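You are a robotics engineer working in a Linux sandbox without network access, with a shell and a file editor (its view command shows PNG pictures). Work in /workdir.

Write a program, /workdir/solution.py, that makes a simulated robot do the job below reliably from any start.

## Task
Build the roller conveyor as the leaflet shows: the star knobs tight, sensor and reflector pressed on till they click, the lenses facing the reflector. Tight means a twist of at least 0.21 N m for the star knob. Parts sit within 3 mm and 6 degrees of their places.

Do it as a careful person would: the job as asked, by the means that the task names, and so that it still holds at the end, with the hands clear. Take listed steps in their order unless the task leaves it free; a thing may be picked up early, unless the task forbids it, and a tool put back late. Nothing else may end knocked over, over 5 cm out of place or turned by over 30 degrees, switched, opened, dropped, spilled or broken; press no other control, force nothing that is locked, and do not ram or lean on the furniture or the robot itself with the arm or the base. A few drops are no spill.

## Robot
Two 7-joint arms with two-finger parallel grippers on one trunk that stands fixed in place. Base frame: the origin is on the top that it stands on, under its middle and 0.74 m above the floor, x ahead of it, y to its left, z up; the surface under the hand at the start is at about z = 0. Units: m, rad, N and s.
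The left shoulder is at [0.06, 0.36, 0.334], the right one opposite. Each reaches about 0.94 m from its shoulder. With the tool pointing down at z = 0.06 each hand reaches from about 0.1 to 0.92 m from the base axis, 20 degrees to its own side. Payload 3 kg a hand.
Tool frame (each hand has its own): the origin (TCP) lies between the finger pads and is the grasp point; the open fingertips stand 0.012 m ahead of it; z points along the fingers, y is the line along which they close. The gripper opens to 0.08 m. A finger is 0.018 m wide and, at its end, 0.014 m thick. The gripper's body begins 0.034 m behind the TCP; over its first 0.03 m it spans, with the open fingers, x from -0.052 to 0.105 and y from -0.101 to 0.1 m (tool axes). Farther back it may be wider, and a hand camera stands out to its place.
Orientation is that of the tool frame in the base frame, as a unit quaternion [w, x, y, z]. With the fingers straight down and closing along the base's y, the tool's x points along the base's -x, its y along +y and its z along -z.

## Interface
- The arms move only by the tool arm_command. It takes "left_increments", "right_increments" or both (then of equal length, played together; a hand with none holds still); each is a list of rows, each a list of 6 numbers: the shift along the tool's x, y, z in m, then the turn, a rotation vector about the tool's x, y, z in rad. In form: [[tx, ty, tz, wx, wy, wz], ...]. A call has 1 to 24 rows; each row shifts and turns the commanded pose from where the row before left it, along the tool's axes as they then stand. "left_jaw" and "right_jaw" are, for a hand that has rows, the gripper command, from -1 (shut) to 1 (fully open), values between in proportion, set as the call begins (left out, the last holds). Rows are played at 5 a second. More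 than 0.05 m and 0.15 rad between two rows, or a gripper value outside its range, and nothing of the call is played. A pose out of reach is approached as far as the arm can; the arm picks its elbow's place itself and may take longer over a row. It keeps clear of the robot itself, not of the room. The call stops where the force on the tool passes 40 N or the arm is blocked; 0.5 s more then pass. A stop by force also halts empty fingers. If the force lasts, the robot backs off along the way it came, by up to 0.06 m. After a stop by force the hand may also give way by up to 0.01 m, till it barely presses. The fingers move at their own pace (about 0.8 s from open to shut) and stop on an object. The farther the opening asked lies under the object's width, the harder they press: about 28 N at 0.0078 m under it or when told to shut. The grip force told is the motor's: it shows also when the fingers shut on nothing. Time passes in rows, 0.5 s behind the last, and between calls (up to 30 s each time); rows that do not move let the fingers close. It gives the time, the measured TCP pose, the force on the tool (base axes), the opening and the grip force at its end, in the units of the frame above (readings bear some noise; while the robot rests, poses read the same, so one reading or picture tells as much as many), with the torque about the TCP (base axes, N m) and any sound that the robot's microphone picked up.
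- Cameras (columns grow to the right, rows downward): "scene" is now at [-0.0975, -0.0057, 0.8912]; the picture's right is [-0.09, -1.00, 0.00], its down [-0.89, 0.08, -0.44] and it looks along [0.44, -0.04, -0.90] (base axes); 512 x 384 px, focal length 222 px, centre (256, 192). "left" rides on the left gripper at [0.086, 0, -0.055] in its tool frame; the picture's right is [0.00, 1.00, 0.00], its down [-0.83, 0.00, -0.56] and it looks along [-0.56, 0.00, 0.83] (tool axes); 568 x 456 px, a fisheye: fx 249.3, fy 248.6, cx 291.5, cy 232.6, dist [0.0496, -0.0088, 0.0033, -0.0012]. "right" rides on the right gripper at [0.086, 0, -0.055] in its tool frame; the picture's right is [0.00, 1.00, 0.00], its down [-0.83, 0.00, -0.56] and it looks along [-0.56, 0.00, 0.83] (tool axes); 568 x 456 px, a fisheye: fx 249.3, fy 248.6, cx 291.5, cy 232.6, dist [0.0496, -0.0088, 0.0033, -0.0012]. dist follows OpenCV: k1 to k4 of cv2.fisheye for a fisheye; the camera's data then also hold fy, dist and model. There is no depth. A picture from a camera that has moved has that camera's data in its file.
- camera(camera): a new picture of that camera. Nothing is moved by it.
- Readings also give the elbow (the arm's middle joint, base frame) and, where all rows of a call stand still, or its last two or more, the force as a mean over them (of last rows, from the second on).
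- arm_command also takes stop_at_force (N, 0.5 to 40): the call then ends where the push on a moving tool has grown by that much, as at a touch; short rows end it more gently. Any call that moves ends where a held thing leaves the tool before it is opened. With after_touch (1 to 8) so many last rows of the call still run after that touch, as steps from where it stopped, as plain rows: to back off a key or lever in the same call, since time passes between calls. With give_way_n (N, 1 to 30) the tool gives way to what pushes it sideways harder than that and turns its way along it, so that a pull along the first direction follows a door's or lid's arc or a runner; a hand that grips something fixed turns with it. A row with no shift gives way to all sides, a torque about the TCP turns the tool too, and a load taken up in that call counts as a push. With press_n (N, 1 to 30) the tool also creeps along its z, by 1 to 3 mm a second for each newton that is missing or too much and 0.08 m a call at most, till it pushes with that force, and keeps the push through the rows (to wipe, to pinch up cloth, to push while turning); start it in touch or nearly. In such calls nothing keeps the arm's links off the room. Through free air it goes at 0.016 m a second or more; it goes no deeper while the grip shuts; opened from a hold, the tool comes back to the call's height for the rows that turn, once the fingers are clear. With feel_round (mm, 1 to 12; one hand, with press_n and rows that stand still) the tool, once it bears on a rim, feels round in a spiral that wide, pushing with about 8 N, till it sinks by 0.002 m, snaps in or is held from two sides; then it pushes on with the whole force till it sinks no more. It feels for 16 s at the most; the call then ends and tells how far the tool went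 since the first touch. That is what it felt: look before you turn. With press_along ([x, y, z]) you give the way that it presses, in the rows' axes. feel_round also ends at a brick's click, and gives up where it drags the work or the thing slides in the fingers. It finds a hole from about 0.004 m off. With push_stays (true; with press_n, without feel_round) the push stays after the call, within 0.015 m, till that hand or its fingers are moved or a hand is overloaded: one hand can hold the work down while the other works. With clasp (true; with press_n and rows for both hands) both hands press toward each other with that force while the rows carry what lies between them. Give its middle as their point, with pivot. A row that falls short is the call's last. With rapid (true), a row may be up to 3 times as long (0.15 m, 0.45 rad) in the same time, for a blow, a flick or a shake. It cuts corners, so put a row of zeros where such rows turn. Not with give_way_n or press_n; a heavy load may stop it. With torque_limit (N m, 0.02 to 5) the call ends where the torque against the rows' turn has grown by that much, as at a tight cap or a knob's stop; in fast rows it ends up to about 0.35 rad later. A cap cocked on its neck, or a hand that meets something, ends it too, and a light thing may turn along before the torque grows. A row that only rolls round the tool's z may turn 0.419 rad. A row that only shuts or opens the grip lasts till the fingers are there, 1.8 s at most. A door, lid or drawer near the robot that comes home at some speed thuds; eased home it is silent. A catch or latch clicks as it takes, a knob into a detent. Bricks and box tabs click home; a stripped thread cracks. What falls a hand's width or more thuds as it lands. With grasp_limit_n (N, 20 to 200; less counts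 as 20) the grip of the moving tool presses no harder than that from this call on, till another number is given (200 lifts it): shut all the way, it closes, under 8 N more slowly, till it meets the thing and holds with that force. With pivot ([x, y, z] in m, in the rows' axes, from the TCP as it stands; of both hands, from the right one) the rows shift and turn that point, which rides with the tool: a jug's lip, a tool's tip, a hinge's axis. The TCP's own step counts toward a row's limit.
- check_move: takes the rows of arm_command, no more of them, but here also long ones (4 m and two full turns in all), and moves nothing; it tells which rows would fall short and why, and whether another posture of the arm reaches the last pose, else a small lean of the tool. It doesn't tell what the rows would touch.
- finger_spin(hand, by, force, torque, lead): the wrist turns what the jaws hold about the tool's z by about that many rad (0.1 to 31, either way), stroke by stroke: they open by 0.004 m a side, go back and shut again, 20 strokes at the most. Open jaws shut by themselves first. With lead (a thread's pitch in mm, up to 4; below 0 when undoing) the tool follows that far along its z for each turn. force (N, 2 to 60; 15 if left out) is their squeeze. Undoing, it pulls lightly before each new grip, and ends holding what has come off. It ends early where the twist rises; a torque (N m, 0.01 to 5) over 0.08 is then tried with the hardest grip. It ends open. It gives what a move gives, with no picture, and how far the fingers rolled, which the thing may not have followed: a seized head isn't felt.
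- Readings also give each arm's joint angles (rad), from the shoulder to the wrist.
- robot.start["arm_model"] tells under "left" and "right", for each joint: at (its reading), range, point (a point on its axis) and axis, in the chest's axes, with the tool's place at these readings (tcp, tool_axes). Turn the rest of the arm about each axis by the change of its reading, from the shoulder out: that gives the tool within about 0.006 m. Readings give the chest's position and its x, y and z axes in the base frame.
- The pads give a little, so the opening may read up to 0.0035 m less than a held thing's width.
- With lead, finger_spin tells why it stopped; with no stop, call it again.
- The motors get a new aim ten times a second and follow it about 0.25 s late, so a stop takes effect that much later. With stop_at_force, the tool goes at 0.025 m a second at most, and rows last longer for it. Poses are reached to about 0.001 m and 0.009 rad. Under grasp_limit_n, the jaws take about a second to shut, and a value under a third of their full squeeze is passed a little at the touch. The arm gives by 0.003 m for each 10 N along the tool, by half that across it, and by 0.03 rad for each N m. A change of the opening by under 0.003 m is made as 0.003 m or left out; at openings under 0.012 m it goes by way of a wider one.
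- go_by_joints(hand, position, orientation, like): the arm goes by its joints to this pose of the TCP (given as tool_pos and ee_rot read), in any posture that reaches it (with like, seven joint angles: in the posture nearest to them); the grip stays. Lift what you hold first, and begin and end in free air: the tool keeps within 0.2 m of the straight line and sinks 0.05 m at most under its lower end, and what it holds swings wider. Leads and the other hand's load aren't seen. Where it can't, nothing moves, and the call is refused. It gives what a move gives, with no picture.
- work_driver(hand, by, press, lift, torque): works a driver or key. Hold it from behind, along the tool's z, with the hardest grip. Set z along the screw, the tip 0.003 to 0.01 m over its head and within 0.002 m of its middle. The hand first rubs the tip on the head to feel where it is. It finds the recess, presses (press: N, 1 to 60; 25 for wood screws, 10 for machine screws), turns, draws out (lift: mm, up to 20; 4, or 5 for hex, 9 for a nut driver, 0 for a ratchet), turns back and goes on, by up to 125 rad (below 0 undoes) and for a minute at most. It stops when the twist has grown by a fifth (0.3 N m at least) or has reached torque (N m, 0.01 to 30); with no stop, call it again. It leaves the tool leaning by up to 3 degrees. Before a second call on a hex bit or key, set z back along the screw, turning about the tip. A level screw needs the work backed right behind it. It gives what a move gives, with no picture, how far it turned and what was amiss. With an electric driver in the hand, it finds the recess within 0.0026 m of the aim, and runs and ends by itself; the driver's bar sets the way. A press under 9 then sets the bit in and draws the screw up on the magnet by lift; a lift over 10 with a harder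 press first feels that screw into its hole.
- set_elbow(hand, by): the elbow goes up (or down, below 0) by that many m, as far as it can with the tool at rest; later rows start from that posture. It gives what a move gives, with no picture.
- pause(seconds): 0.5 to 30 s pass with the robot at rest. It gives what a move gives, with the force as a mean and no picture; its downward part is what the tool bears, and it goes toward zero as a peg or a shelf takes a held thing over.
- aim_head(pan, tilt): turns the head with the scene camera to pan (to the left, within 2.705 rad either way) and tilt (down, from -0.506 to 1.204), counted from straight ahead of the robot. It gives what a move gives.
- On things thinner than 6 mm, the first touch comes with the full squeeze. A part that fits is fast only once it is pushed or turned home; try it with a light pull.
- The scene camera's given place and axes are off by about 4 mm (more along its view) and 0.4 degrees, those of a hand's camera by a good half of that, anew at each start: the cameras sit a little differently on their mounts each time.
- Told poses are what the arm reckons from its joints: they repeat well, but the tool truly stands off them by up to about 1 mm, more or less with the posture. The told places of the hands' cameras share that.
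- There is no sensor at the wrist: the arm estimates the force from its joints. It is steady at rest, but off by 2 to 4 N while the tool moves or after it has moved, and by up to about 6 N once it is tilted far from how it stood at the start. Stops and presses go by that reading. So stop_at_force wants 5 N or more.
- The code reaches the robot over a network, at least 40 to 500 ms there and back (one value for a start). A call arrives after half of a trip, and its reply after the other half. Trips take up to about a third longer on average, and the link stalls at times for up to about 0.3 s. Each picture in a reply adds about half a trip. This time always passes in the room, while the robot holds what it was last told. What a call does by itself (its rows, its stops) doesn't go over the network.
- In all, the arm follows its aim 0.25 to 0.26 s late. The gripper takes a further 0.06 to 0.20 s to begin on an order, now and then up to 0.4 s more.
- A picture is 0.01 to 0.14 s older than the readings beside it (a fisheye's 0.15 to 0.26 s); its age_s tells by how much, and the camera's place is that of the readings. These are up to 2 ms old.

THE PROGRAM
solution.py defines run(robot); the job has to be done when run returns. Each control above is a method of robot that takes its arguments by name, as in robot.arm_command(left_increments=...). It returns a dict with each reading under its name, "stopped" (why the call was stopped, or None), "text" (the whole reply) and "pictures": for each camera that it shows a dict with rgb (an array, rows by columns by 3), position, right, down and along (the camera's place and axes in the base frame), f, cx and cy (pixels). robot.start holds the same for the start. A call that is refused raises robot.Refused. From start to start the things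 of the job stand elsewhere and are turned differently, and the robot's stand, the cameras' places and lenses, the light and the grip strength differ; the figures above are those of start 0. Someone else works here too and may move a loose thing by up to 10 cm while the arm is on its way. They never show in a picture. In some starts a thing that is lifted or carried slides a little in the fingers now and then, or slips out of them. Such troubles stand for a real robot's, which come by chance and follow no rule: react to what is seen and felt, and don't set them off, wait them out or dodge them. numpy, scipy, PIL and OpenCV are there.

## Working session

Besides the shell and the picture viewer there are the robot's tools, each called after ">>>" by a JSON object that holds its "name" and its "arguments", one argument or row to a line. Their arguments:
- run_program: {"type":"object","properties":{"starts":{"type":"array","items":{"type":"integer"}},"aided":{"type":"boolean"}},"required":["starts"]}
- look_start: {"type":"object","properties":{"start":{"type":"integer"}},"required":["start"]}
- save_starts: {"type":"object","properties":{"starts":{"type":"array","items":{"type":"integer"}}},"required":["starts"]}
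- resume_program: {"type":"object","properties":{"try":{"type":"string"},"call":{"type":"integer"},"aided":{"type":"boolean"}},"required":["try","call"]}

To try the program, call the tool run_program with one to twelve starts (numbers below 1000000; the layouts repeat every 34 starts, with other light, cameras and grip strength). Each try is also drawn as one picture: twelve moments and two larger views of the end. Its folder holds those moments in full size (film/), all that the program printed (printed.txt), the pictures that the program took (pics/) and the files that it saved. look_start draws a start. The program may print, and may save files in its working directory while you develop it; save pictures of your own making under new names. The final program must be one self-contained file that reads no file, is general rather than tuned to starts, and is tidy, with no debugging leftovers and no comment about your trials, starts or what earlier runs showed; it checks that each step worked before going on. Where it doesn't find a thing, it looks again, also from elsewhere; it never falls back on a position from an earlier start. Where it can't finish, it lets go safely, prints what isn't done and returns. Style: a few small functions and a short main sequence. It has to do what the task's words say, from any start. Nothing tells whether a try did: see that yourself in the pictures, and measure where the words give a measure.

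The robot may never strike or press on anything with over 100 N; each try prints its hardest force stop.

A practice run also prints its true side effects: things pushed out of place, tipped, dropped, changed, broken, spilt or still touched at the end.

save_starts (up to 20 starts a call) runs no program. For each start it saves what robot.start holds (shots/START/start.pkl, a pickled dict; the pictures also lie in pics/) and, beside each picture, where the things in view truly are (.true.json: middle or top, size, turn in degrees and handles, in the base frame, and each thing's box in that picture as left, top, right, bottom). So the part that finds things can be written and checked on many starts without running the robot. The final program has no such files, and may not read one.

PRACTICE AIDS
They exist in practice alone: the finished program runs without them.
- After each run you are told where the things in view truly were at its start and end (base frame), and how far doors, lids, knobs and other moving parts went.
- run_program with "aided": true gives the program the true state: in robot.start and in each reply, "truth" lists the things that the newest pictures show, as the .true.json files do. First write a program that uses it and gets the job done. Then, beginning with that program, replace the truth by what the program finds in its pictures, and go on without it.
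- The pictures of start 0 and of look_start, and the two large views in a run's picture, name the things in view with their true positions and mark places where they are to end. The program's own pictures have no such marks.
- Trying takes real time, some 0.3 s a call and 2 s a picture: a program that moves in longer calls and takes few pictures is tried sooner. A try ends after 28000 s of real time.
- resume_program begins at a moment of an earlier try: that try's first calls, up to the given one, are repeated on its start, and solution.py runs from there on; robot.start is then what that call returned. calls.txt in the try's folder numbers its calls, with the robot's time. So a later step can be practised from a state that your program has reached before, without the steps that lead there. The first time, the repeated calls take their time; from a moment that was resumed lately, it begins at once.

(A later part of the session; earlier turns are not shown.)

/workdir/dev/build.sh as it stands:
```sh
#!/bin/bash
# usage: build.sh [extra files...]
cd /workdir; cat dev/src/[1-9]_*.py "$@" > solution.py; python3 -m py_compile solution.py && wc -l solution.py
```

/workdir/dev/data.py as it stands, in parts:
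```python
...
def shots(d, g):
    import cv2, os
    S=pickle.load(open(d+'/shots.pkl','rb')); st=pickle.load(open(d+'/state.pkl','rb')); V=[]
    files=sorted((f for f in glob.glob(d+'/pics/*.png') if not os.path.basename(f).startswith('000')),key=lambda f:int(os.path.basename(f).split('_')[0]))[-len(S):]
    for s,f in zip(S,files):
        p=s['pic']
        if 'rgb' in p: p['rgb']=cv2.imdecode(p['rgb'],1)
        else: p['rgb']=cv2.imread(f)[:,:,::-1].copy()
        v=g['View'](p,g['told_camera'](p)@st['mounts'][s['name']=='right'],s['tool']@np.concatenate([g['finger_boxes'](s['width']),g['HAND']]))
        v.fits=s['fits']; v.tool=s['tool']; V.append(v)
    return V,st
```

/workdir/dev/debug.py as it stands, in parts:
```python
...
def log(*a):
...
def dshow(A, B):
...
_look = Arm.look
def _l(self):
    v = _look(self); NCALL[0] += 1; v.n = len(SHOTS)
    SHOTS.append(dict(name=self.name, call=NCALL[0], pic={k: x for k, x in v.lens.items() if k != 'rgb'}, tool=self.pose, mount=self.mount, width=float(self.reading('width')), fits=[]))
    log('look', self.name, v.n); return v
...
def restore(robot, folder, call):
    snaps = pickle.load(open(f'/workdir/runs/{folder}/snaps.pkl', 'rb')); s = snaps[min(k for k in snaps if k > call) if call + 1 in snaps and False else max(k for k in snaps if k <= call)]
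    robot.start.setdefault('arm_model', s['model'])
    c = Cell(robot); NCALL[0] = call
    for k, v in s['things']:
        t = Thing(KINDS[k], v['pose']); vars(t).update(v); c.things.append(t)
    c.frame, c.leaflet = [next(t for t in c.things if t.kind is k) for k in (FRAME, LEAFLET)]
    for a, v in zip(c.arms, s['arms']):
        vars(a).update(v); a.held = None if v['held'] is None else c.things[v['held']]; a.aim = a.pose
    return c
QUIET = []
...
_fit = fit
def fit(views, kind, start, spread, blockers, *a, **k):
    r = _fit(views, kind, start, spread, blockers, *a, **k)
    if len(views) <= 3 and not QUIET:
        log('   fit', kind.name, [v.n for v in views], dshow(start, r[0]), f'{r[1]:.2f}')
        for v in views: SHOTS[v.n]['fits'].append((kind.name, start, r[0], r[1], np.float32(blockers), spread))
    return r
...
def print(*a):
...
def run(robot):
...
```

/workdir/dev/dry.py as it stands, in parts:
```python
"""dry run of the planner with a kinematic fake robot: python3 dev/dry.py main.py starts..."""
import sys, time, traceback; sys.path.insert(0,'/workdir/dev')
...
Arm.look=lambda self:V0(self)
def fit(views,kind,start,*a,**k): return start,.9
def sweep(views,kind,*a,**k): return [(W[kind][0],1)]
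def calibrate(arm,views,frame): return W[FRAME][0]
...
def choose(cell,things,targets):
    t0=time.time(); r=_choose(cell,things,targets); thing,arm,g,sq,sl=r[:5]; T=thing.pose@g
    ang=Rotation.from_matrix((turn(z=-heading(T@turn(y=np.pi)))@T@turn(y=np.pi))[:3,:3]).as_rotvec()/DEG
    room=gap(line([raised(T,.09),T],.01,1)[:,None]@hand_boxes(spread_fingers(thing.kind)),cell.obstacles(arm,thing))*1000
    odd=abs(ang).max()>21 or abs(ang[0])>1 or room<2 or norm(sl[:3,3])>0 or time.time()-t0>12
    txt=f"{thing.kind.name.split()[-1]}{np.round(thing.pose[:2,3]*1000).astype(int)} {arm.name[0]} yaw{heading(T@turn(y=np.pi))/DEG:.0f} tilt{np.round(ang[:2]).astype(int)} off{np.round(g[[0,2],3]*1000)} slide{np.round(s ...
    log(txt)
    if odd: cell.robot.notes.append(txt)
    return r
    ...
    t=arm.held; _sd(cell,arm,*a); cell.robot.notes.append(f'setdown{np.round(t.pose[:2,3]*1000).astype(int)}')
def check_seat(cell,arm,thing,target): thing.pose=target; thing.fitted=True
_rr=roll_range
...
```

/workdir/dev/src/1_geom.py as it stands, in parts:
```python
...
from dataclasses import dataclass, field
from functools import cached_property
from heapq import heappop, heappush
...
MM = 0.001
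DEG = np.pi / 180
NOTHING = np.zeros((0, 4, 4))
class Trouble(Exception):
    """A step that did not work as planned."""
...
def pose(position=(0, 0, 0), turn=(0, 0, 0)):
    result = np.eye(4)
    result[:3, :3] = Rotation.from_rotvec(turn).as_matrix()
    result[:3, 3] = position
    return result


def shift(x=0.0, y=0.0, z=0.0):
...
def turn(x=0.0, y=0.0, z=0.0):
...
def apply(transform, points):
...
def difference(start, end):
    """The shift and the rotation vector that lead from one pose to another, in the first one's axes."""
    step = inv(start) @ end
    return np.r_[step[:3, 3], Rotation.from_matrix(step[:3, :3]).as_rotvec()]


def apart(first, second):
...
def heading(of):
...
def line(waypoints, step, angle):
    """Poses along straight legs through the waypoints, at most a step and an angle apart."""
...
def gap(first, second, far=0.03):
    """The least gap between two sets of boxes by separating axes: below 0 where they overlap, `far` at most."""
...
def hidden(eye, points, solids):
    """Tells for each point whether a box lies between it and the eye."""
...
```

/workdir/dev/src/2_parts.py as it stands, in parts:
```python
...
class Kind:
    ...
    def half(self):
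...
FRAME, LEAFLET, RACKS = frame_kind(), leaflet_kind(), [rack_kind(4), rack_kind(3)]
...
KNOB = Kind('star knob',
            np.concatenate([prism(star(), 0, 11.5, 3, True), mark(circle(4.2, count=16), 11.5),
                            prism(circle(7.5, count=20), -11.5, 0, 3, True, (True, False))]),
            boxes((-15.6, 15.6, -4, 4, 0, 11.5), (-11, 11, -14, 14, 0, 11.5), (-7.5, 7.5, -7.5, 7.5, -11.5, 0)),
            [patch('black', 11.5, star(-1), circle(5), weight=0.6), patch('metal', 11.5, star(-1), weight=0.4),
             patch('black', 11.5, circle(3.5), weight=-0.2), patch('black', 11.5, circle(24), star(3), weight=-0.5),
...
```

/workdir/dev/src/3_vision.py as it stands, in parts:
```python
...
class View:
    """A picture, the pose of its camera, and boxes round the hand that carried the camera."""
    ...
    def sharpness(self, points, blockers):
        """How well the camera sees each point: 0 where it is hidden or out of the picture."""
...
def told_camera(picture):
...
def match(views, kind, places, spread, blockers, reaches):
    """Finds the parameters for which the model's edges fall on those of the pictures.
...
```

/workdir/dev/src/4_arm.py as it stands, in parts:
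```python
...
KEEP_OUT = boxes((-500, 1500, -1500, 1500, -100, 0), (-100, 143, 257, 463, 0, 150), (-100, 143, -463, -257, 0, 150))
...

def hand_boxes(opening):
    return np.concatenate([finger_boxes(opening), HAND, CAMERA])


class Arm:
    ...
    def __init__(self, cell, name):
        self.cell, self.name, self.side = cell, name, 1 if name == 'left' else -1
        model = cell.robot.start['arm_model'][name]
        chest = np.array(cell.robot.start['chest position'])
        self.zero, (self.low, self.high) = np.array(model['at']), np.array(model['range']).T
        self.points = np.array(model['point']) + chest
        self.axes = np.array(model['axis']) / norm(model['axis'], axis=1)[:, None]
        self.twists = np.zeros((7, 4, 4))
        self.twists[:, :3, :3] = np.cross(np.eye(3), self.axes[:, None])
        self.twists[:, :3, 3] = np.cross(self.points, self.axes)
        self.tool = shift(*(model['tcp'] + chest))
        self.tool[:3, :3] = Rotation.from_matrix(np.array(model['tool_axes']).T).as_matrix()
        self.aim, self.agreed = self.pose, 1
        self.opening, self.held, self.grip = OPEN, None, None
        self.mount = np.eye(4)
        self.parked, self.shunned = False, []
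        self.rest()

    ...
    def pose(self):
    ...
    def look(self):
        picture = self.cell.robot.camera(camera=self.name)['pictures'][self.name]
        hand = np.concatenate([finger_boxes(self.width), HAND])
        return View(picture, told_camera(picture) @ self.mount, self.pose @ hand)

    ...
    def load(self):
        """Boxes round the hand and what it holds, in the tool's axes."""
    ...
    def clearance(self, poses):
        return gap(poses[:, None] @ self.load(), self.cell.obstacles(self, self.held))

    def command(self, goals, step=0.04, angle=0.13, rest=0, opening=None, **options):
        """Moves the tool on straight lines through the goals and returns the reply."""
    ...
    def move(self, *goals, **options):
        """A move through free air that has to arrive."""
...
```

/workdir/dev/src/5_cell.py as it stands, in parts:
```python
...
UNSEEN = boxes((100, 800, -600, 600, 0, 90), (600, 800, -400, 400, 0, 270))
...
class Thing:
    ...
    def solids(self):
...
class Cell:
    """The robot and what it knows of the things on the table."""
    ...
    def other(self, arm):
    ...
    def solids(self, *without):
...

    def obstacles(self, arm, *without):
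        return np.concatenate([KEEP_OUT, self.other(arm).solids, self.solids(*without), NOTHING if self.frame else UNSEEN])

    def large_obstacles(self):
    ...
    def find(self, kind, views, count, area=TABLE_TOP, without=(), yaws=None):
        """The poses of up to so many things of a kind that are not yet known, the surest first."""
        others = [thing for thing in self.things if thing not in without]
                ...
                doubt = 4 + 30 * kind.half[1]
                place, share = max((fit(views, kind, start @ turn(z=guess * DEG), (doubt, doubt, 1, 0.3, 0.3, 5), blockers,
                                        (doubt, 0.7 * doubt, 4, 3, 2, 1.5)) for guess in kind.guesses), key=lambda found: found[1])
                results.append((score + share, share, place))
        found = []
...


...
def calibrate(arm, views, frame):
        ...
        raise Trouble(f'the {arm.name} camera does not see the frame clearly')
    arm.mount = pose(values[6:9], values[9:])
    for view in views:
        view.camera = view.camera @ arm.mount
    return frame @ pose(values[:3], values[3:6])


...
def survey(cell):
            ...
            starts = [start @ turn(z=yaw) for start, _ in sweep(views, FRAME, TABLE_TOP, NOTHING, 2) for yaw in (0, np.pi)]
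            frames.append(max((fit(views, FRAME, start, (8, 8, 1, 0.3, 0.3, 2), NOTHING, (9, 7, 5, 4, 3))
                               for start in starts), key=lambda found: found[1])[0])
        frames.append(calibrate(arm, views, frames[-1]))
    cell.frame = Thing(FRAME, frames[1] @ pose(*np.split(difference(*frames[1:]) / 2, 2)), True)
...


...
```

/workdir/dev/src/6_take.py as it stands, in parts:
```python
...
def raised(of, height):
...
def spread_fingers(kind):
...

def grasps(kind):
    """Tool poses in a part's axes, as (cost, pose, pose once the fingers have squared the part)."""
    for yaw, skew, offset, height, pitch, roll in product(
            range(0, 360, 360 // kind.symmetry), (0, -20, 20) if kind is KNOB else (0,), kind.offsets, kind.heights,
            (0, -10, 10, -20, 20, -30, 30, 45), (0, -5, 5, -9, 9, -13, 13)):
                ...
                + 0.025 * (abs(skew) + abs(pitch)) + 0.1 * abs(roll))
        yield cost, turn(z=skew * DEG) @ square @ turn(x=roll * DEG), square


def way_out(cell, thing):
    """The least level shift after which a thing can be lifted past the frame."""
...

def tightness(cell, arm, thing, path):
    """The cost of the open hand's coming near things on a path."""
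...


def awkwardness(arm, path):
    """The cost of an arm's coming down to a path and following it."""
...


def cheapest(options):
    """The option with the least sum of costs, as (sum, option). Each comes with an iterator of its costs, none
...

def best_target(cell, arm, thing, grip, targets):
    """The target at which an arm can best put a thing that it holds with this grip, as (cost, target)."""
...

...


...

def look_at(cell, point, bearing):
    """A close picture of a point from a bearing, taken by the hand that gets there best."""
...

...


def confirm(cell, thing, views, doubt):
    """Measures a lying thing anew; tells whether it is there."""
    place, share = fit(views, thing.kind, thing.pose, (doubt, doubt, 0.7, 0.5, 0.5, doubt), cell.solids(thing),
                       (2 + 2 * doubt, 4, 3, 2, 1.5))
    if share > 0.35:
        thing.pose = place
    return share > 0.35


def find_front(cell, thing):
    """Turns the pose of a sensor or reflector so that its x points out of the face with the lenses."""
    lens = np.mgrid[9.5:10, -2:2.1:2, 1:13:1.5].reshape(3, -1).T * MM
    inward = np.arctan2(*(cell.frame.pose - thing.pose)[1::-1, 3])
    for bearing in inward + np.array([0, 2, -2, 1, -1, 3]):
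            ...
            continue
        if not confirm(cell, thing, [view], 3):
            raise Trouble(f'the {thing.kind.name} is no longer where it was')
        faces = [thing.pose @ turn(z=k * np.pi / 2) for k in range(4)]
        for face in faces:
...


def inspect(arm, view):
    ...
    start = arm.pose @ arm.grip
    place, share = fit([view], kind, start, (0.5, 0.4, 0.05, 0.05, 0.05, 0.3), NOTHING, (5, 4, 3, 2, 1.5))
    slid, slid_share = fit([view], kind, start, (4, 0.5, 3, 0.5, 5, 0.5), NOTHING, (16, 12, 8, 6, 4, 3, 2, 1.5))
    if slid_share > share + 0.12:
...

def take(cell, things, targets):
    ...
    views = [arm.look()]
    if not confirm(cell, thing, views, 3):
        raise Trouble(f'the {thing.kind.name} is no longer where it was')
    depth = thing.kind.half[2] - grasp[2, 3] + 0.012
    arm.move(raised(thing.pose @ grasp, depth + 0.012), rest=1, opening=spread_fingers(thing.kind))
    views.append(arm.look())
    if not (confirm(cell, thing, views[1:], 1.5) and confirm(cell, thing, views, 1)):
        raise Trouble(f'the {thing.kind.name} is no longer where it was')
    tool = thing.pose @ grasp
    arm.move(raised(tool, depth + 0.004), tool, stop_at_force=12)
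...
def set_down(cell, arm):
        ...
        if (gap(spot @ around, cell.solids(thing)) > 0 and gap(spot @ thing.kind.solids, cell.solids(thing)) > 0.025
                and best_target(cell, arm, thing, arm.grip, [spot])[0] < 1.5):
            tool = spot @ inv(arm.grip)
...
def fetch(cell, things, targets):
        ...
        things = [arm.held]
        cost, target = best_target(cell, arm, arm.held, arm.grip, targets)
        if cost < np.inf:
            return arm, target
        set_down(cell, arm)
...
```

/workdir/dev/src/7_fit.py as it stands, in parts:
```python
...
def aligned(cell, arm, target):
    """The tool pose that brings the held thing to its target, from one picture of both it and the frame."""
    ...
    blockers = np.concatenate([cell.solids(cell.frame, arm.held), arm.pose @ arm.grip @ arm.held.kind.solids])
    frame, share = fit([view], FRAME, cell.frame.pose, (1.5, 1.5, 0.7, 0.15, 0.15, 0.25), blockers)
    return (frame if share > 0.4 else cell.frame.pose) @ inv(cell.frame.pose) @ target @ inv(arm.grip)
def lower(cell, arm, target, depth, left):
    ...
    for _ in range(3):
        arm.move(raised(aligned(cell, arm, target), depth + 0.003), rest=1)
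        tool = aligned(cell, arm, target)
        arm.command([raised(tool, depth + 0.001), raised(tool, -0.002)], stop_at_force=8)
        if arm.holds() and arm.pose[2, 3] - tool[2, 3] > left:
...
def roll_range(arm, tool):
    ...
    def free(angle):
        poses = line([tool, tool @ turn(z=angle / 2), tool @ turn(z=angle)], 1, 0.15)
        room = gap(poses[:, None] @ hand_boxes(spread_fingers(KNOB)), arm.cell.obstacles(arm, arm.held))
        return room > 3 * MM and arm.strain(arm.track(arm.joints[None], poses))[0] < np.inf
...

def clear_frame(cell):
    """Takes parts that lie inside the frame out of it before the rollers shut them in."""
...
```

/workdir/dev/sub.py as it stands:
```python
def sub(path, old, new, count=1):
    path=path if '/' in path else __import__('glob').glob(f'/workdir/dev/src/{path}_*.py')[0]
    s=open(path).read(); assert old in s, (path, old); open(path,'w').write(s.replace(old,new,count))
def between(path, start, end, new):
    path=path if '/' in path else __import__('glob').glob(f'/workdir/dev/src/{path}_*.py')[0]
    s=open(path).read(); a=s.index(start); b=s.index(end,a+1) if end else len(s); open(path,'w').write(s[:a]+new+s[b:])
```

View /workdir/v/a.png

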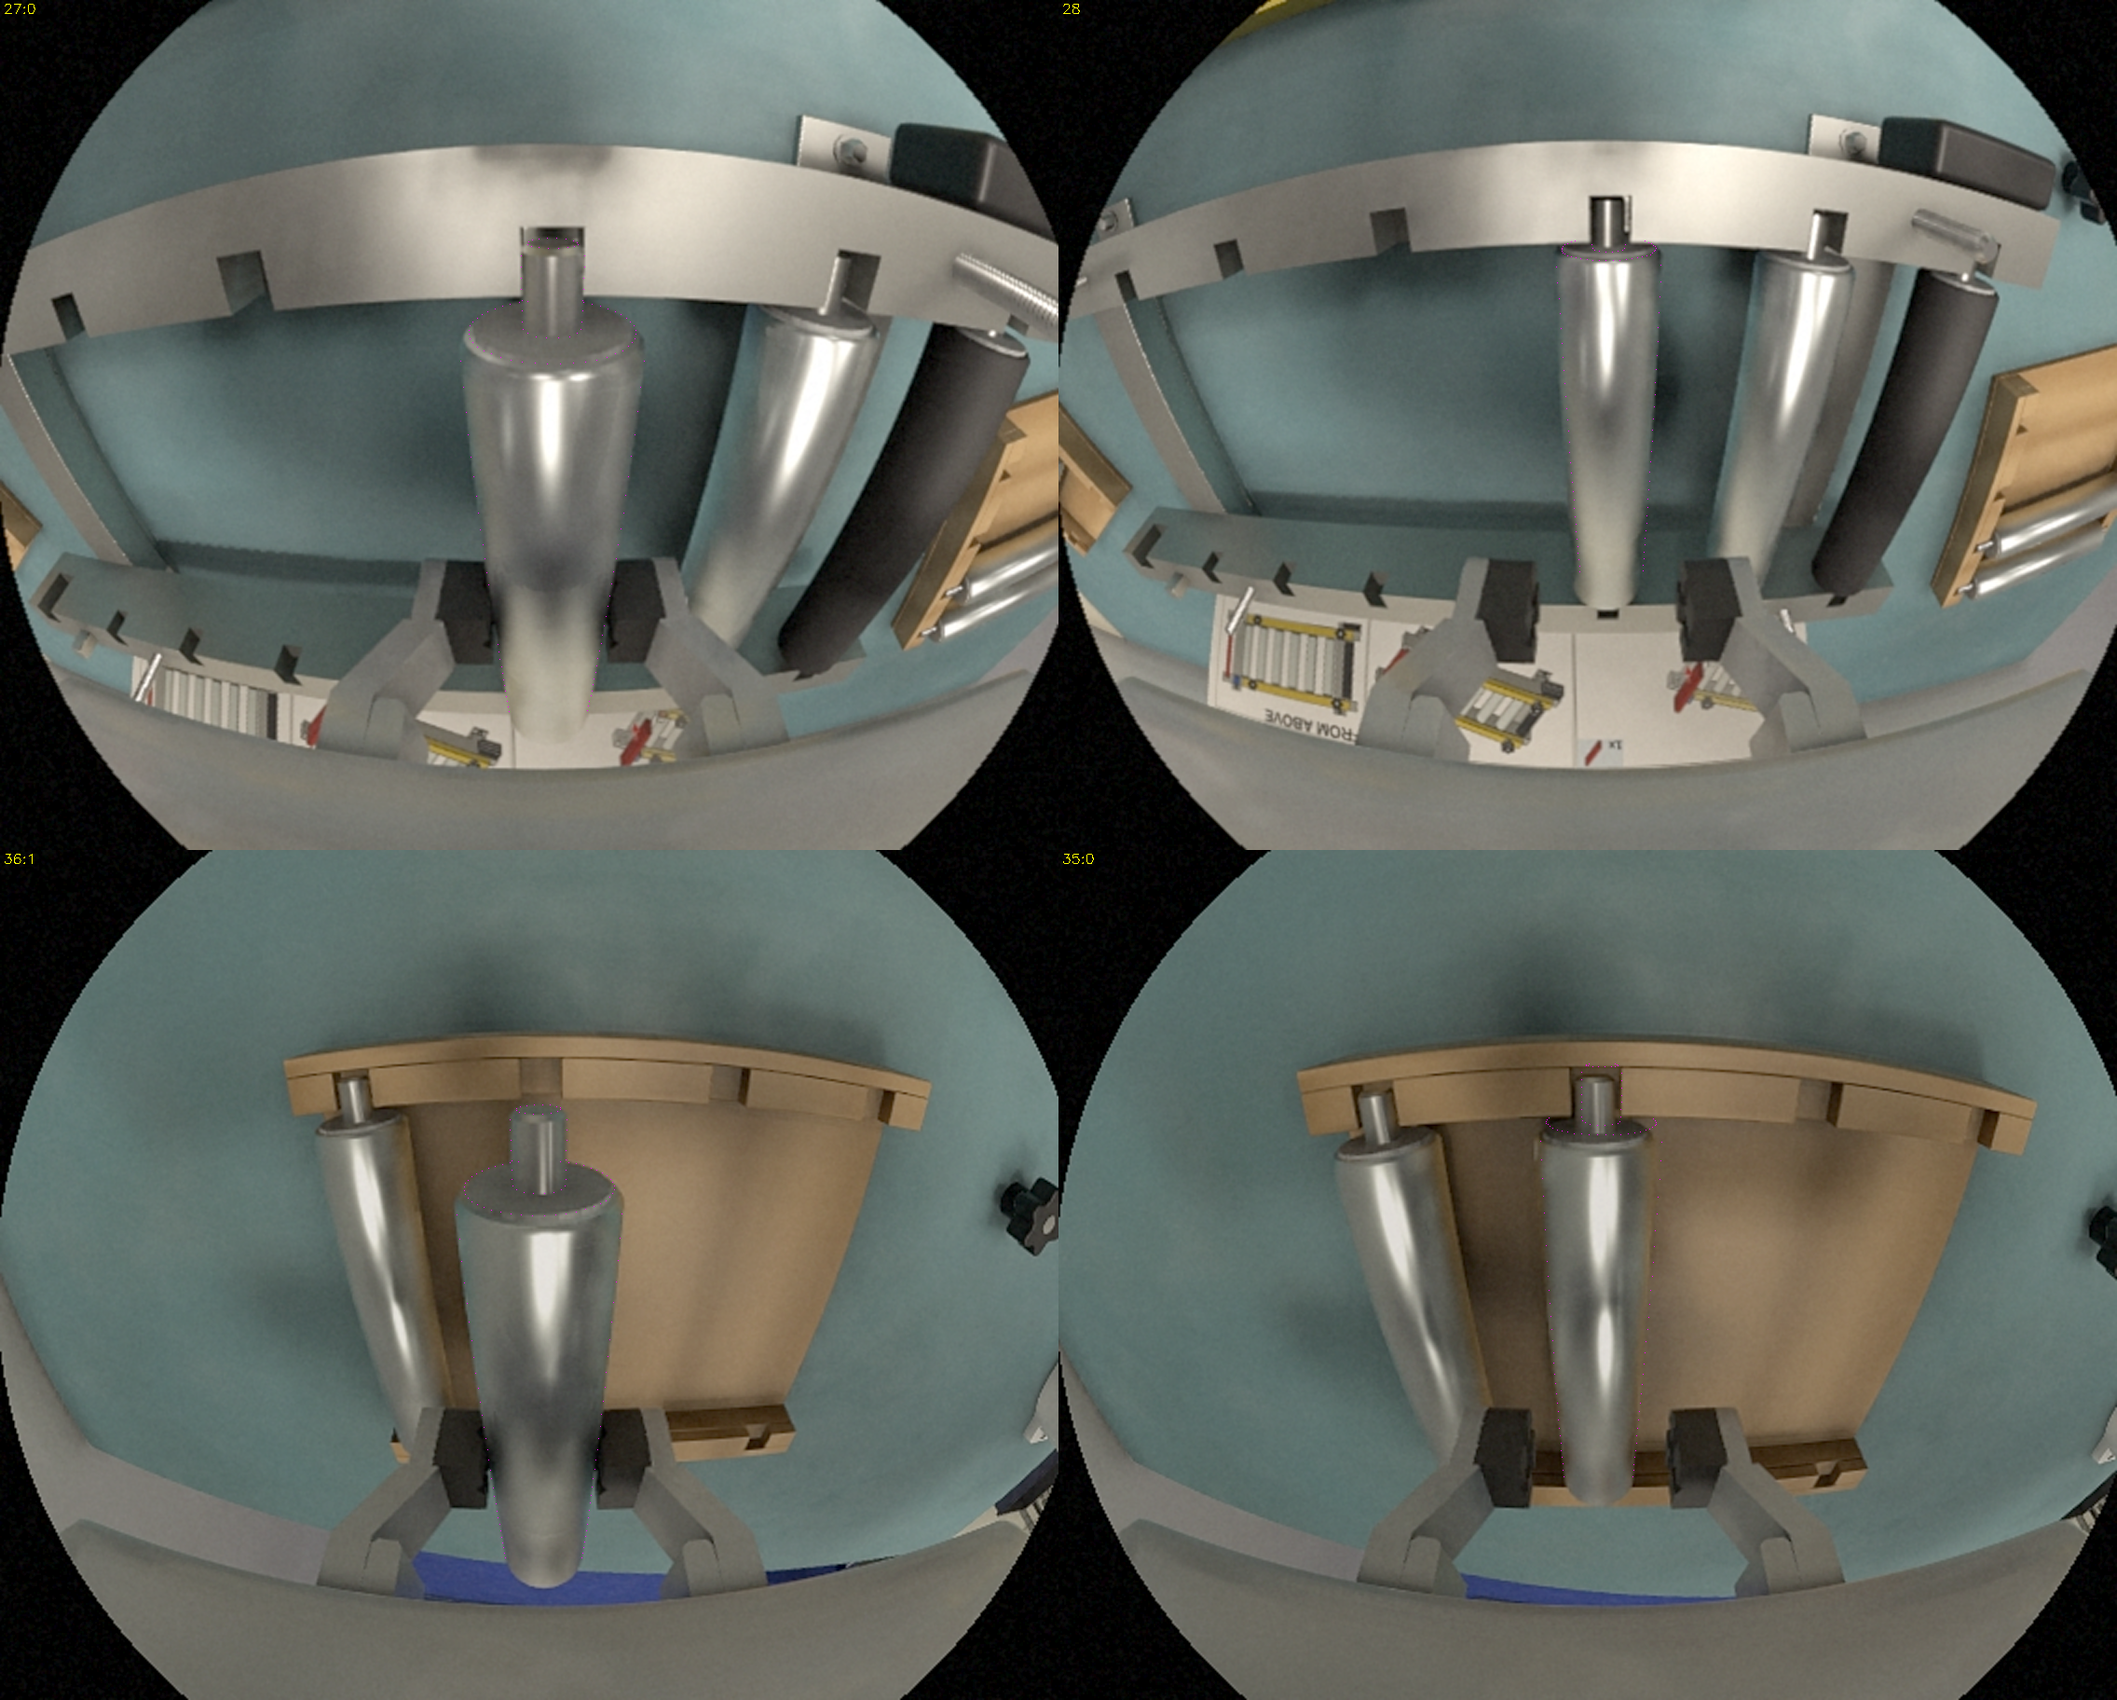

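```bash
cd /workdir; python3 - <<'E'
import json,glob
f=sorted(glob.glob('shots/25/pics/*.true.json'))[0]
d=json.load(open(f)); print({k:(v if k!='things' else v[:3]) for k,v in d.items()}); print([t['name'] for t in d['things']])
E
cat runs/016_start25/printed.txt | tail -30
```

```text
{'time_s': 0.0, 'things': [{'name': 'drive roller', 'centre': [0.441, 0.396, 0.02], 'size': [0.148, 0.025, 0.025], 'yaw': -75.0, 'tilt': 0, 'foot_top_z': [0.007, 0.032], 'box': [185, 90, 273, 131]}, {'name': 'steel roller', 'centre': [0.397, 0.384, 0.02], 'size': [0.148, 0.025, 0.025], 'yaw': -75.0, 'tilt': 0, 'foot_top_z': [0.007, 0.032], 'box': [174, 61, 264, 106]}, {'name': 'steel roller', 'centre': [0.485, 0.408, 0.02], 'size': [0.148, 0.025, 0.025], 'yaw': -75.0, 'tilt': 0, 'foot_top_z': [0.007, 0.032], 'box': [195, 118, 281, 156]}]}
['drive roller', 'steel roller', 'steel roller', 'steel roller', 'steel roller', 'steel roller', 'steel roller', 'side guide', 'side guide', 'end stop', 'star knob', 'star knob', 'star knob', 'star knob', 'light sensor', 'reflector']
steel roller 2: the steel roller does not sit in its place
steel roller 2: the left hand was held up: None
steel roller 2: the right hand was held up: None
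steel roller 2: the left hand was held up: stopped in row 20 (left hand): the force on the tool passed its limit at 43 N (the readings are from after the stop); the commanded pose is now the measured one
Stopped: gave up on the steel roller 2. Not done: steel roller 2, steel roller 3, steel roller 4, steel roller 5, steel roller 6, far side guide, near side guide, star knob 1, star knob 2, star knob 3, star knob 4, light sensor, reflector, end stop.
```

```bash
cd /workdir; PYTHONPATH=dev python3 - <<'E'
from sub import *
# faster poses
sub('1',"result[:3, :3] = Rotation.from_rotvec(turn).as_matrix()","result[:3, :3] = cv2.Rodrigues(np.array(turn, float))[0]")
sub('1',"return np.r_[step[:3, 3], Rotation.from_matrix(step[:3, :3]).as_rotvec()]","return np.concatenate([step[:3, 3], Rotation.from_matrix(step[:3, :3]).as_rotvec()])")
sub('1',"from functools import cached_property","from functools import cached_property, lru_cache")
sub('4',"def hand_boxes(opening):","@lru_cache(maxsize=None)\ndef hand_boxes(opening):")
# tool-based camera
sub('4',"        self.mount = np.eye(4)\n","        self.mount = inv(self.pose) @ told_camera(cell.robot.start['pictures'][name])\n")
sub('4',"View(picture, told_camera(picture) @ self.mount, self.pose @ hand)","View(picture, self.pose @ self.mount, self.pose @ hand)")
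sub('5',"""    arm.mount = pose(values[6:9], values[9:])
    for view in views:
        view.camera = view.camera @ arm.mount
""","""    correction = pose(values[6:9], values[9:])
    arm.mount = arm.mount @ correction
    for view in views:
        view.camera = view.camera @ correction
""")
E
python3 - <<'E'
import pickle
s=pickle.load(open('/workdir/shots/25/start.pkl','rb')); print(s.keys()); print({k:list(v.keys()) for k,v in s['pictures'].items()})
E
grep -n "right_\|left_" /workdir/runs/016_start25/calls.txt | sed -n 1,3p | cut -c1-300
```

```text
dict_keys(['stopped', 'text', 'time', 'left_tool_pos', 'left_ee_rot', 'left_force', 'left_ft_torque', 'left_width', 'left_finger_force', 'left_joint angles', 'left_elbow', 'right_tool_pos', 'right_ee_rot', 'right_force', 'right_ft_torque', 'right_width', 'right_finger_force', 'right_joint angles', 'right_elbow', 'chest position', 'chest axes', 'head pan, tilt', 'pictures', 'arm_model'])
{'scene': ['position', 'right', 'down', 'along', 'f', 'cx', 'cy', 'age_s', 'rgb'], 'right': ['position', 'right', 'down', 'along', 'f', 'cx', 'cy', 'fy', 'dist', 'model', 'age_s', 'rgb'], 'left': ['position', 'right', 'down', 'along', 'f', 'cx', 'cy', 'fy', 'dist', 'model', 'age_s', 'rgb']}
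```

```bash
cd /workdir; PYTHONPATH=dev python3 - <<'E'
from sub import *
between('3','def fit(','def sweep(','''def fit(views, kind, starts, spread, blockers, reaches=(5, 4, 3, 2, 1.5)):
    """The best pose of a thing near some starting poses, the first preferred, and the share of edges that agree.

    spread is the doubt along and round the thing's own axes, in mm and degrees.
    """
    cameras, results = [inv(view.camera) for view in views], []
    for start in starts:
        values, share = match(views, kind, lambda v: [camera @ start @ pose(v[:3], v[3:]) for camera in cameras],
                              np.array(spread) * ([MM] * 3 + [DEG] * 3), blockers, reaches)
        results.append((start @ pose(values[:3], values[3:]), share))
    return max(results, key=lambda result: result[1] + 0.02 * (result is results[0]))


def lengthwise(place):
    """Starting poses for a fit, so that it does not take one edge at a part's end for the next."""
    return [place @ shift(x * MM) for x in (0, -2, 2)]


''')
sub('5',"""                place, share = max((fit(views, kind, start @ turn(z=guess * DEG), (doubt, doubt, 1, 0.3, 0.3, 5), blockers,
                                        (doubt, 0.7 * doubt, 4, 3, 2, 1.5)) for guess in kind.guesses), key=lambda found: found[1])
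""","""                place, share = fit(views, kind, [start @ turn(z=guess * DEG) for guess in kind.guesses],
                                   (doubt, doubt, 1, 0.3, 0.3, 5), blockers, (doubt, 0.7 * doubt, 4, 3, 2, 1.5))
""")
sub('5',"""            frames.append(max((fit(views, FRAME, start, (8, 8, 1, 0.3, 0.3, 2), NOTHING, (9, 7, 5, 4, 3))
                               for start in starts), key=lambda found: found[1])[0])
""","""            frames.append(fit(views, FRAME, starts, (8, 8, 1, 0.3, 0.3, 2), NOTHING, (9, 7, 5, 4, 3))[0])
""")
between('6','def tightness(','def awkwardness(','''def tightness(kind, path, obstacles):
    """The cost of the open hand's coming near things on a path."""
    room = gap(line(path, 0.012, 1)[:, None] @ hand_boxes(spread_fingers(kind)), obstacles, 8 * MM)
    return 2 * (1 - room / (8 * MM)) ** 2 if room > MM else np.inf


''')
between('6','def best_target(','def look_at(','''def best_target(arm, kind, grip, targets, obstacles):
    """The target at which an arm can best put a part that it holds with this grip, as (cost, target)."""
    def costs(tool):
        yield 0.2 * abs(heading(tool @ turn(y=np.pi)))
        yield tightness(kind, [raised(tool, 0.05), tool], obstacles)
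        yield awkwardness(arm, [tool])

    return cheapest((target, costs(target @ inv(grip))) for target in targets)


def turnable(kind, grip):
    """A knob can be screwed on only if it is held along the tool's axis."""
    return kind is not KNOB or grip[2, 2] < -0.997


def choose(cell, things, targets):
    """The thing, the arm and the grasp that suit best, if possible so that it can go straight to a target."""
    kind, known = things[0].kind, {}
    slides = {thing: way_out(cell, thing) for thing in things}
    around = {thing: cell.obstacles(thing) for thing in things}

    def once(key, function):
        if key not in known:
            known[key] = function()
        return known[key]

    def onward(thing, arm, grip):
        return min(best_target(arm, kind, grip, targets, around[thing])[0], 3) if turnable(kind, grip) else 3

    def costs(thing, arm, cost, grasp, square):
        tool, slide = thing.pose @ grasp, slides[thing]
        yield cost + 0.2 * arm.parked + 0.3 * (arm.side * tool[1, 3] < -0.1) + apart(tool, (targets or [tool])[0])
        path = [tool, slide @ tool, raised(slide @ tool, 0.09)]
        yield once((thing, grasp.tobytes()), lambda: tightness(kind, [raised(tool, 0.09), *path], around[thing]))
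        yield 0.5 * hidden((raised(tool, 0.03) @ arm.mount)[:3, 3], raised(thing.pose, kind.half[2])[None, :3, 3], around[thing])[0]
        if targets:
            yield once((arm, square.tobytes()), lambda: onward(thing, arm, inv(square)))
        yield once((thing, arm, grasp[:3, :3].tobytes()), lambda: awkwardness(arm, path))

    _, best = cheapest(((thing, arm, grasp, square, slides[thing]), costs(thing, arm, cost, grasp, square))
                       for cost, grasp, square in grasps(kind) for thing in things for arm in cell.arms)
    if best is None:
        raise Trouble(f'no hand gets at the {kind.name}')
    return best


''')
sub('6',"def grasps(kind):\n","@lru_cache(maxsize=None)\ndef grasps(kind):\n")
sub('6','''squared the part)."""\n''','''squared the part)."""\n    result = []\n''')
sub('6',"        yield cost, turn(z=skew * DEG) @ square @ turn(x=roll * DEG), square\n","        result.append((cost, turn(z=skew * DEG) @ square @ turn(x=roll * DEG), square))\n    return result\n")
sub('5',"""    def obstacles(self, arm, *without):
        return np.concatenate([KEEP_OUT, self.other(arm).solids, self.solids(*without), NOTHING if self.frame else UNSEEN])
""","""    def obstacles(self, *without):
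        return np.concatenate([KEEP_OUT, self.solids(*without), NOTHING if self.frame else UNSEEN])
""")
sub('4',"return gap(poses[:, None] @ self.load(), self.cell.obstacles(self, self.held))","return gap(poses[:, None] @ self.load(), np.concatenate([self.cell.obstacles(self.held), self.cell.other(self).solids]))")
sub('7',"arm.cell.obstacles(arm, arm.held)","arm.cell.obstacles(arm.held)")
between('6','def confirm(','def find_front(','''def confirm(cell, thing, views, doubt):
    """Measures a lying thing anew in those views in which it is not hidden."""
    blockers, outline = cell.solids(thing), apply(thing.pose, thing.kind.edges[:, 0])
    views = [view for view in views if np.mean(view.sharpness(outline, blockers) > 0) > 0.3]
    if views:
        place, share = fit(views, thing.kind, lengthwise(thing.pose), (doubt, doubt, 0.7, 0.5, 0.5, doubt), blockers,
                           (2 + 2 * doubt, 4, 3, 2, 1.5))
        if share < 0.35:
            raise Trouble(f'the {thing.kind.name} is no longer where it was')
        thing.pose = place


''')
sub('6',"""        if not confirm(cell, thing, [view], 3):
            raise Trouble(f'the {thing.kind.name} is no longer where it was')
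""","""        confirm(cell, thing, [view], 3)
""")
sub('6',"""    if not confirm(cell, thing, views, 3):
        raise Trouble(f'the {thing.kind.name} is no longer where it was')
""","""    confirm(cell, thing, views, 3)
""")
sub('6',"""    if not (confirm(cell, thing, views[1:], 1.5) and confirm(cell, thing, views, 1)):
        raise Trouble(f'the {thing.kind.name} is no longer where it was')
""","""    confirm(cell, thing, views[1:], 1.5)
    confirm(cell, thing, views, 1)
""")
sub('6',"place, share = fit([view], kind, start, (0.5, 0.4, 0.05, 0.05, 0.05, 0.3), NOTHING, (5, 4, 3, 2, 1.5))","place, share = fit([view], kind, lengthwise(start), (0.5, 0.4, 0.05, 0.05, 0.05, 0.3), NOTHING)")
sub('6',"fit([view], kind, start, (4, 0.5","fit([view], kind, [start], (4, 0.5")
sub('6',"and best_target(cell, arm, thing, arm.grip, [spot])[0] < 1.5):","and best_target(arm, thing.kind, arm.grip, [spot], cell.obstacles(thing))[0] < 1.5):")
sub('6',"""        cost, target = best_target(cell, arm, arm.held, arm.grip, targets)
        if cost < np.inf:
""","""        cost, target = best_target(arm, arm.held.kind, arm.grip, targets, cell.obstacles(arm.held))
        if cost < np.inf and turnable(arm.held.kind, arm.grip):
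""")
sub('7',"fit([view], FRAME, cell.frame.pose,","fit([view], FRAME, [cell.frame.pose],")
sub('7',"arm.command([raised(tool, depth + 0.001), raised(tool, -0.002)], stop_at_force=8)","arm.command([raised(tool, depth + 0.001), raised(tool, -0.002)], step=0.002, stop_at_force=8)")
sub('7',"arm.move(raised(aligned(cell, arm, target), depth + 0.003), rest=1)","arm.move(raised(aligned(cell, arm, target), depth + 0.003), rest=1, stop_at_force=10)")
between('7','def check_seat(','def clear_frame(','''def sits(cell, thing, target, views):
    """Tells whether a thing that was let go shows in its place, and notes where it is."""
    kind, blockers = thing.kind, cell.solids(thing)
    expected = shift(*target[:3, 3]) @ turn(z=heading(thing.pose))
    place, share = fit(views, kind, lengthwise(expected), (1, 1, 0.3, 0.2, 0.2, 1), blockers)
    astray, astray_share = fit(views, kind, [thing.pose, raised(thing.pose, 0.006)], (3, 3, 4, 4, 4, 4), blockers,
                               (12, 8, 6, 4, 3, 2, 1.5))
    thing.pose = astray if astray_share > share + 0.12 else place
    return max(share, astray_share) > 0.35 and apart(thing.pose, target) < 2.8 * MM and thing.pose[2, 2] > np.cos(4 * DEG)


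def check_seat(cell, arm, thing, target):
    """Looks whether a thing sits in its place, in doubt also from another side."""
    views = [arm.look()]
    if not sits(cell, thing, target, views):
        bearing = np.arctan2(*(views[0].camera - target)[1::-1, 3]) + 1.2
        views += filter(None, [look_at(cell, target[:3, 3], bearing)])
        if not sits(cell, thing, target, views):
            raise Trouble(f'the {thing.kind.name} does not sit in its place')
    thing.fitted = True


''')
sub('dev/debug.py',"""def fit(views, kind, start, spread, blockers, *a, **k):
    r = _fit(views, kind, start, spread, blockers, *a, **k)
    if len(views) <= 3 and not QUIET:
        log('   fit', kind.name, [v.n for v in views], dshow(start, r[0]), f'{r[1]:.2f}')""","""def true_error(kind, place, truth):
    c = [t for t in truth or [] if t['name'] == kind.name]
    if not c: return ''
    t = min(c, key=lambda t: norm(place[:3, 3] - t['centre']))
    err = (place[:3, 3] - t['centre']) * 1000
    return f"ERR {np.round(err @ place[:3, :3], 1)} yaw {(heading(place) / DEG - t['yaw'] + 15) % 30 - 15:.1f} tilt {np.arccos(min(1, abs(place[2, 2]))) / DEG:.1f}/{t['tilt']}"
def fit(views, kind, start, spread, blockers, *a, **k):
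    r = _fit(views, kind, start, spread, blockers, *a, **k); start = start[0]
    if len(views) <= 3 and not QUIET:
        log('   fit', kind.name, [v.n for v in views], dshow(start, r[0]), f'{r[1]:.2f}', true_error(kind, r[0], SHOTS[views[-1].n]['truth']))""")
sub('dev/debug.py',"""    v = _look(self); NCALL[0] += 1; v.n = len(SHOTS)
    SHOTS.append(dict(""","""    robot = self.cell.robot; got = []
    class Spy:
        def camera(s, **k):
            got.append(robot.camera(**k)); return got[0]
    self.cell.robot = Spy()
    try: v = _look(self)
    finally: self.cell.robot = robot
    NCALL[0] += 1; v.n = len(SHOTS); tr = got[0].get('truth')
    if isinstance(tr, dict): tr = tr.get('things', tr)
    SHOTS.append(dict(truth=tr, """)
sub('dev/debug.py',"    c = Cell(robot); NCALL[0] = call","    robot.start['pictures'] = pickle.load(open('/workdir/shots/0/start.pkl', 'rb'))['pictures']\n    c = Cell(robot); NCALL[0] = call")
sub('dev/data.py',"g['told_camera'](p)@st['mounts'][s['name']=='right']","(s['tool'] if st['mounts'][0][0,3]>.05 else g['told_camera'](p))@st['mounts'][s['name']=='right']")
sub('dev/data.py',"v.tool=s['tool'];","v.tool=s['tool']; v.truth=s.get('truth');")
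sub('dev/dry.py',"def fit(views,kind,start,*a,**k): return start,.9","def fit(views,kind,start,*a,**k): return start[0],.9\ndef confirm(*a): pass")
sub('dev/dry.py',"cell.obstacles(arm,thing)","cell.obstacles(thing)")
E
dev/build.sh dev/debug.py; cat > /tmp/prof.py <<'E'
import cProfile, pstats, sys, runpy
sys.argv=['dry.py','-',sys.argv[1]]
cProfile.run("runpy.run_path('/workdir/dev/dry.py',run_name='__main__')",'/tmp/p.out')
pstats.Stats('/tmp/p.out').sort_stats('cumtime').print_stats(28)
E
OMP_NUM_THREADS=1 timeout 500 python3 /tmp/prof.py 2 | cut -c1-170
```

```text
1442 solution.py
2 ok sim711s real94s calls344 push0 knob[ 388 -153] r yaw-38 tilt[0 0] off[ 0. 10.] slide[0 0] room1.9 2s | setdown[ 380 -320] | guide[260  77] r yaw91 tilt[-9  0] off[15
Thu Dec 24 14:46:09 2026    /tmp/p.out

         61634316 function calls (61608599 primitive calls) in 95.137 seconds

   Ordered by: cumulative time
   List reduced from 2405 to 28 due to restriction <28>

   ncalls  tottime  percall  cumtime  percall filename:lineno(function)
    386/1    0.023    0.000   95.138   95.138 {built-in method builtins.exec}
        1    0.000    0.000   95.138   95.138 <string>:1(<module>)
        1    0.000    0.000   95.138   95.138 <frozen runpy>:269(run_path)
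        1    0.000    0.000   95.135   95.135 <frozen runpy>:91(_run_module_code)
        1    0.000    0.000   95.135   95.135 <frozen runpy>:65(_run_code)
        1    0.000    0.000   95.135   95.135 /workdir/dev/dry.py:1(<module>)
        1    0.000    0.000   94.045   94.045 <string>:1327(run)
       16    0.000    0.000   92.904    5.807 <string>:1314(install)
       16    0.000    0.000   92.904    5.806 <string>:1302(carry_out)
       19    0.001    0.000   87.115    4.585 <string>:1055(take)
       16    0.000    0.000   86.650    5.416 <string>:1105(fetch)
       19    0.006    0.000   79.759    4.198 /workdir/dev/dry.py:84(choose)
       19    0.179    0.009   79.722    4.196 <string>:964(choose)
  1341/51    0.492    0.000   79.034    1.550 <string>:935(cheapest)
202199/194415    0.071    0.000   78.221    0.000 {built-in method builtins.next}
   339194    0.635    0.000   77.063    0.000 <string>:978(costs)
    44692    0.051    0.000   75.231    0.002 <string>:970(once)
   124130    8.067    0.000   48.678    0.000 <string>:557(step_toward)
     2047    0.151    0.000   45.577    0.022 <string>:614(entries)
     2006    0.015    0.000   44.657    0.022 <string>:928(awkwardness)
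     1318    0.007    0.000   35.645    0.027 <string>:949(best_target)
     9628    0.023    0.000   35.572    0.004 <string>:951(costs)
     1751    0.004    0.000   35.078    0.020 <string>:985(<lambda>)
     1751    0.006    0.000   35.055    0.020 <string>:975(onward)
    24537    0.345    0.000   31.230    0.001 <string>:922(tightness)
    22363    0.029    0.000   30.068    0.001 <string>:982(<lambda>)
     2047    0.728    0.000   29.680    0.014 <string>:566(postures)
   127236   18.659    0.000   23.754    0.000 <string>:547(chain)
```

```bash
cd /workdir; (OMP_NUM_THREADS=1 nice python3 dev/dry.py - $(seq 0 33) > /tmp/dry0.txt 2>&1 &)
```

```text
(no output)
```

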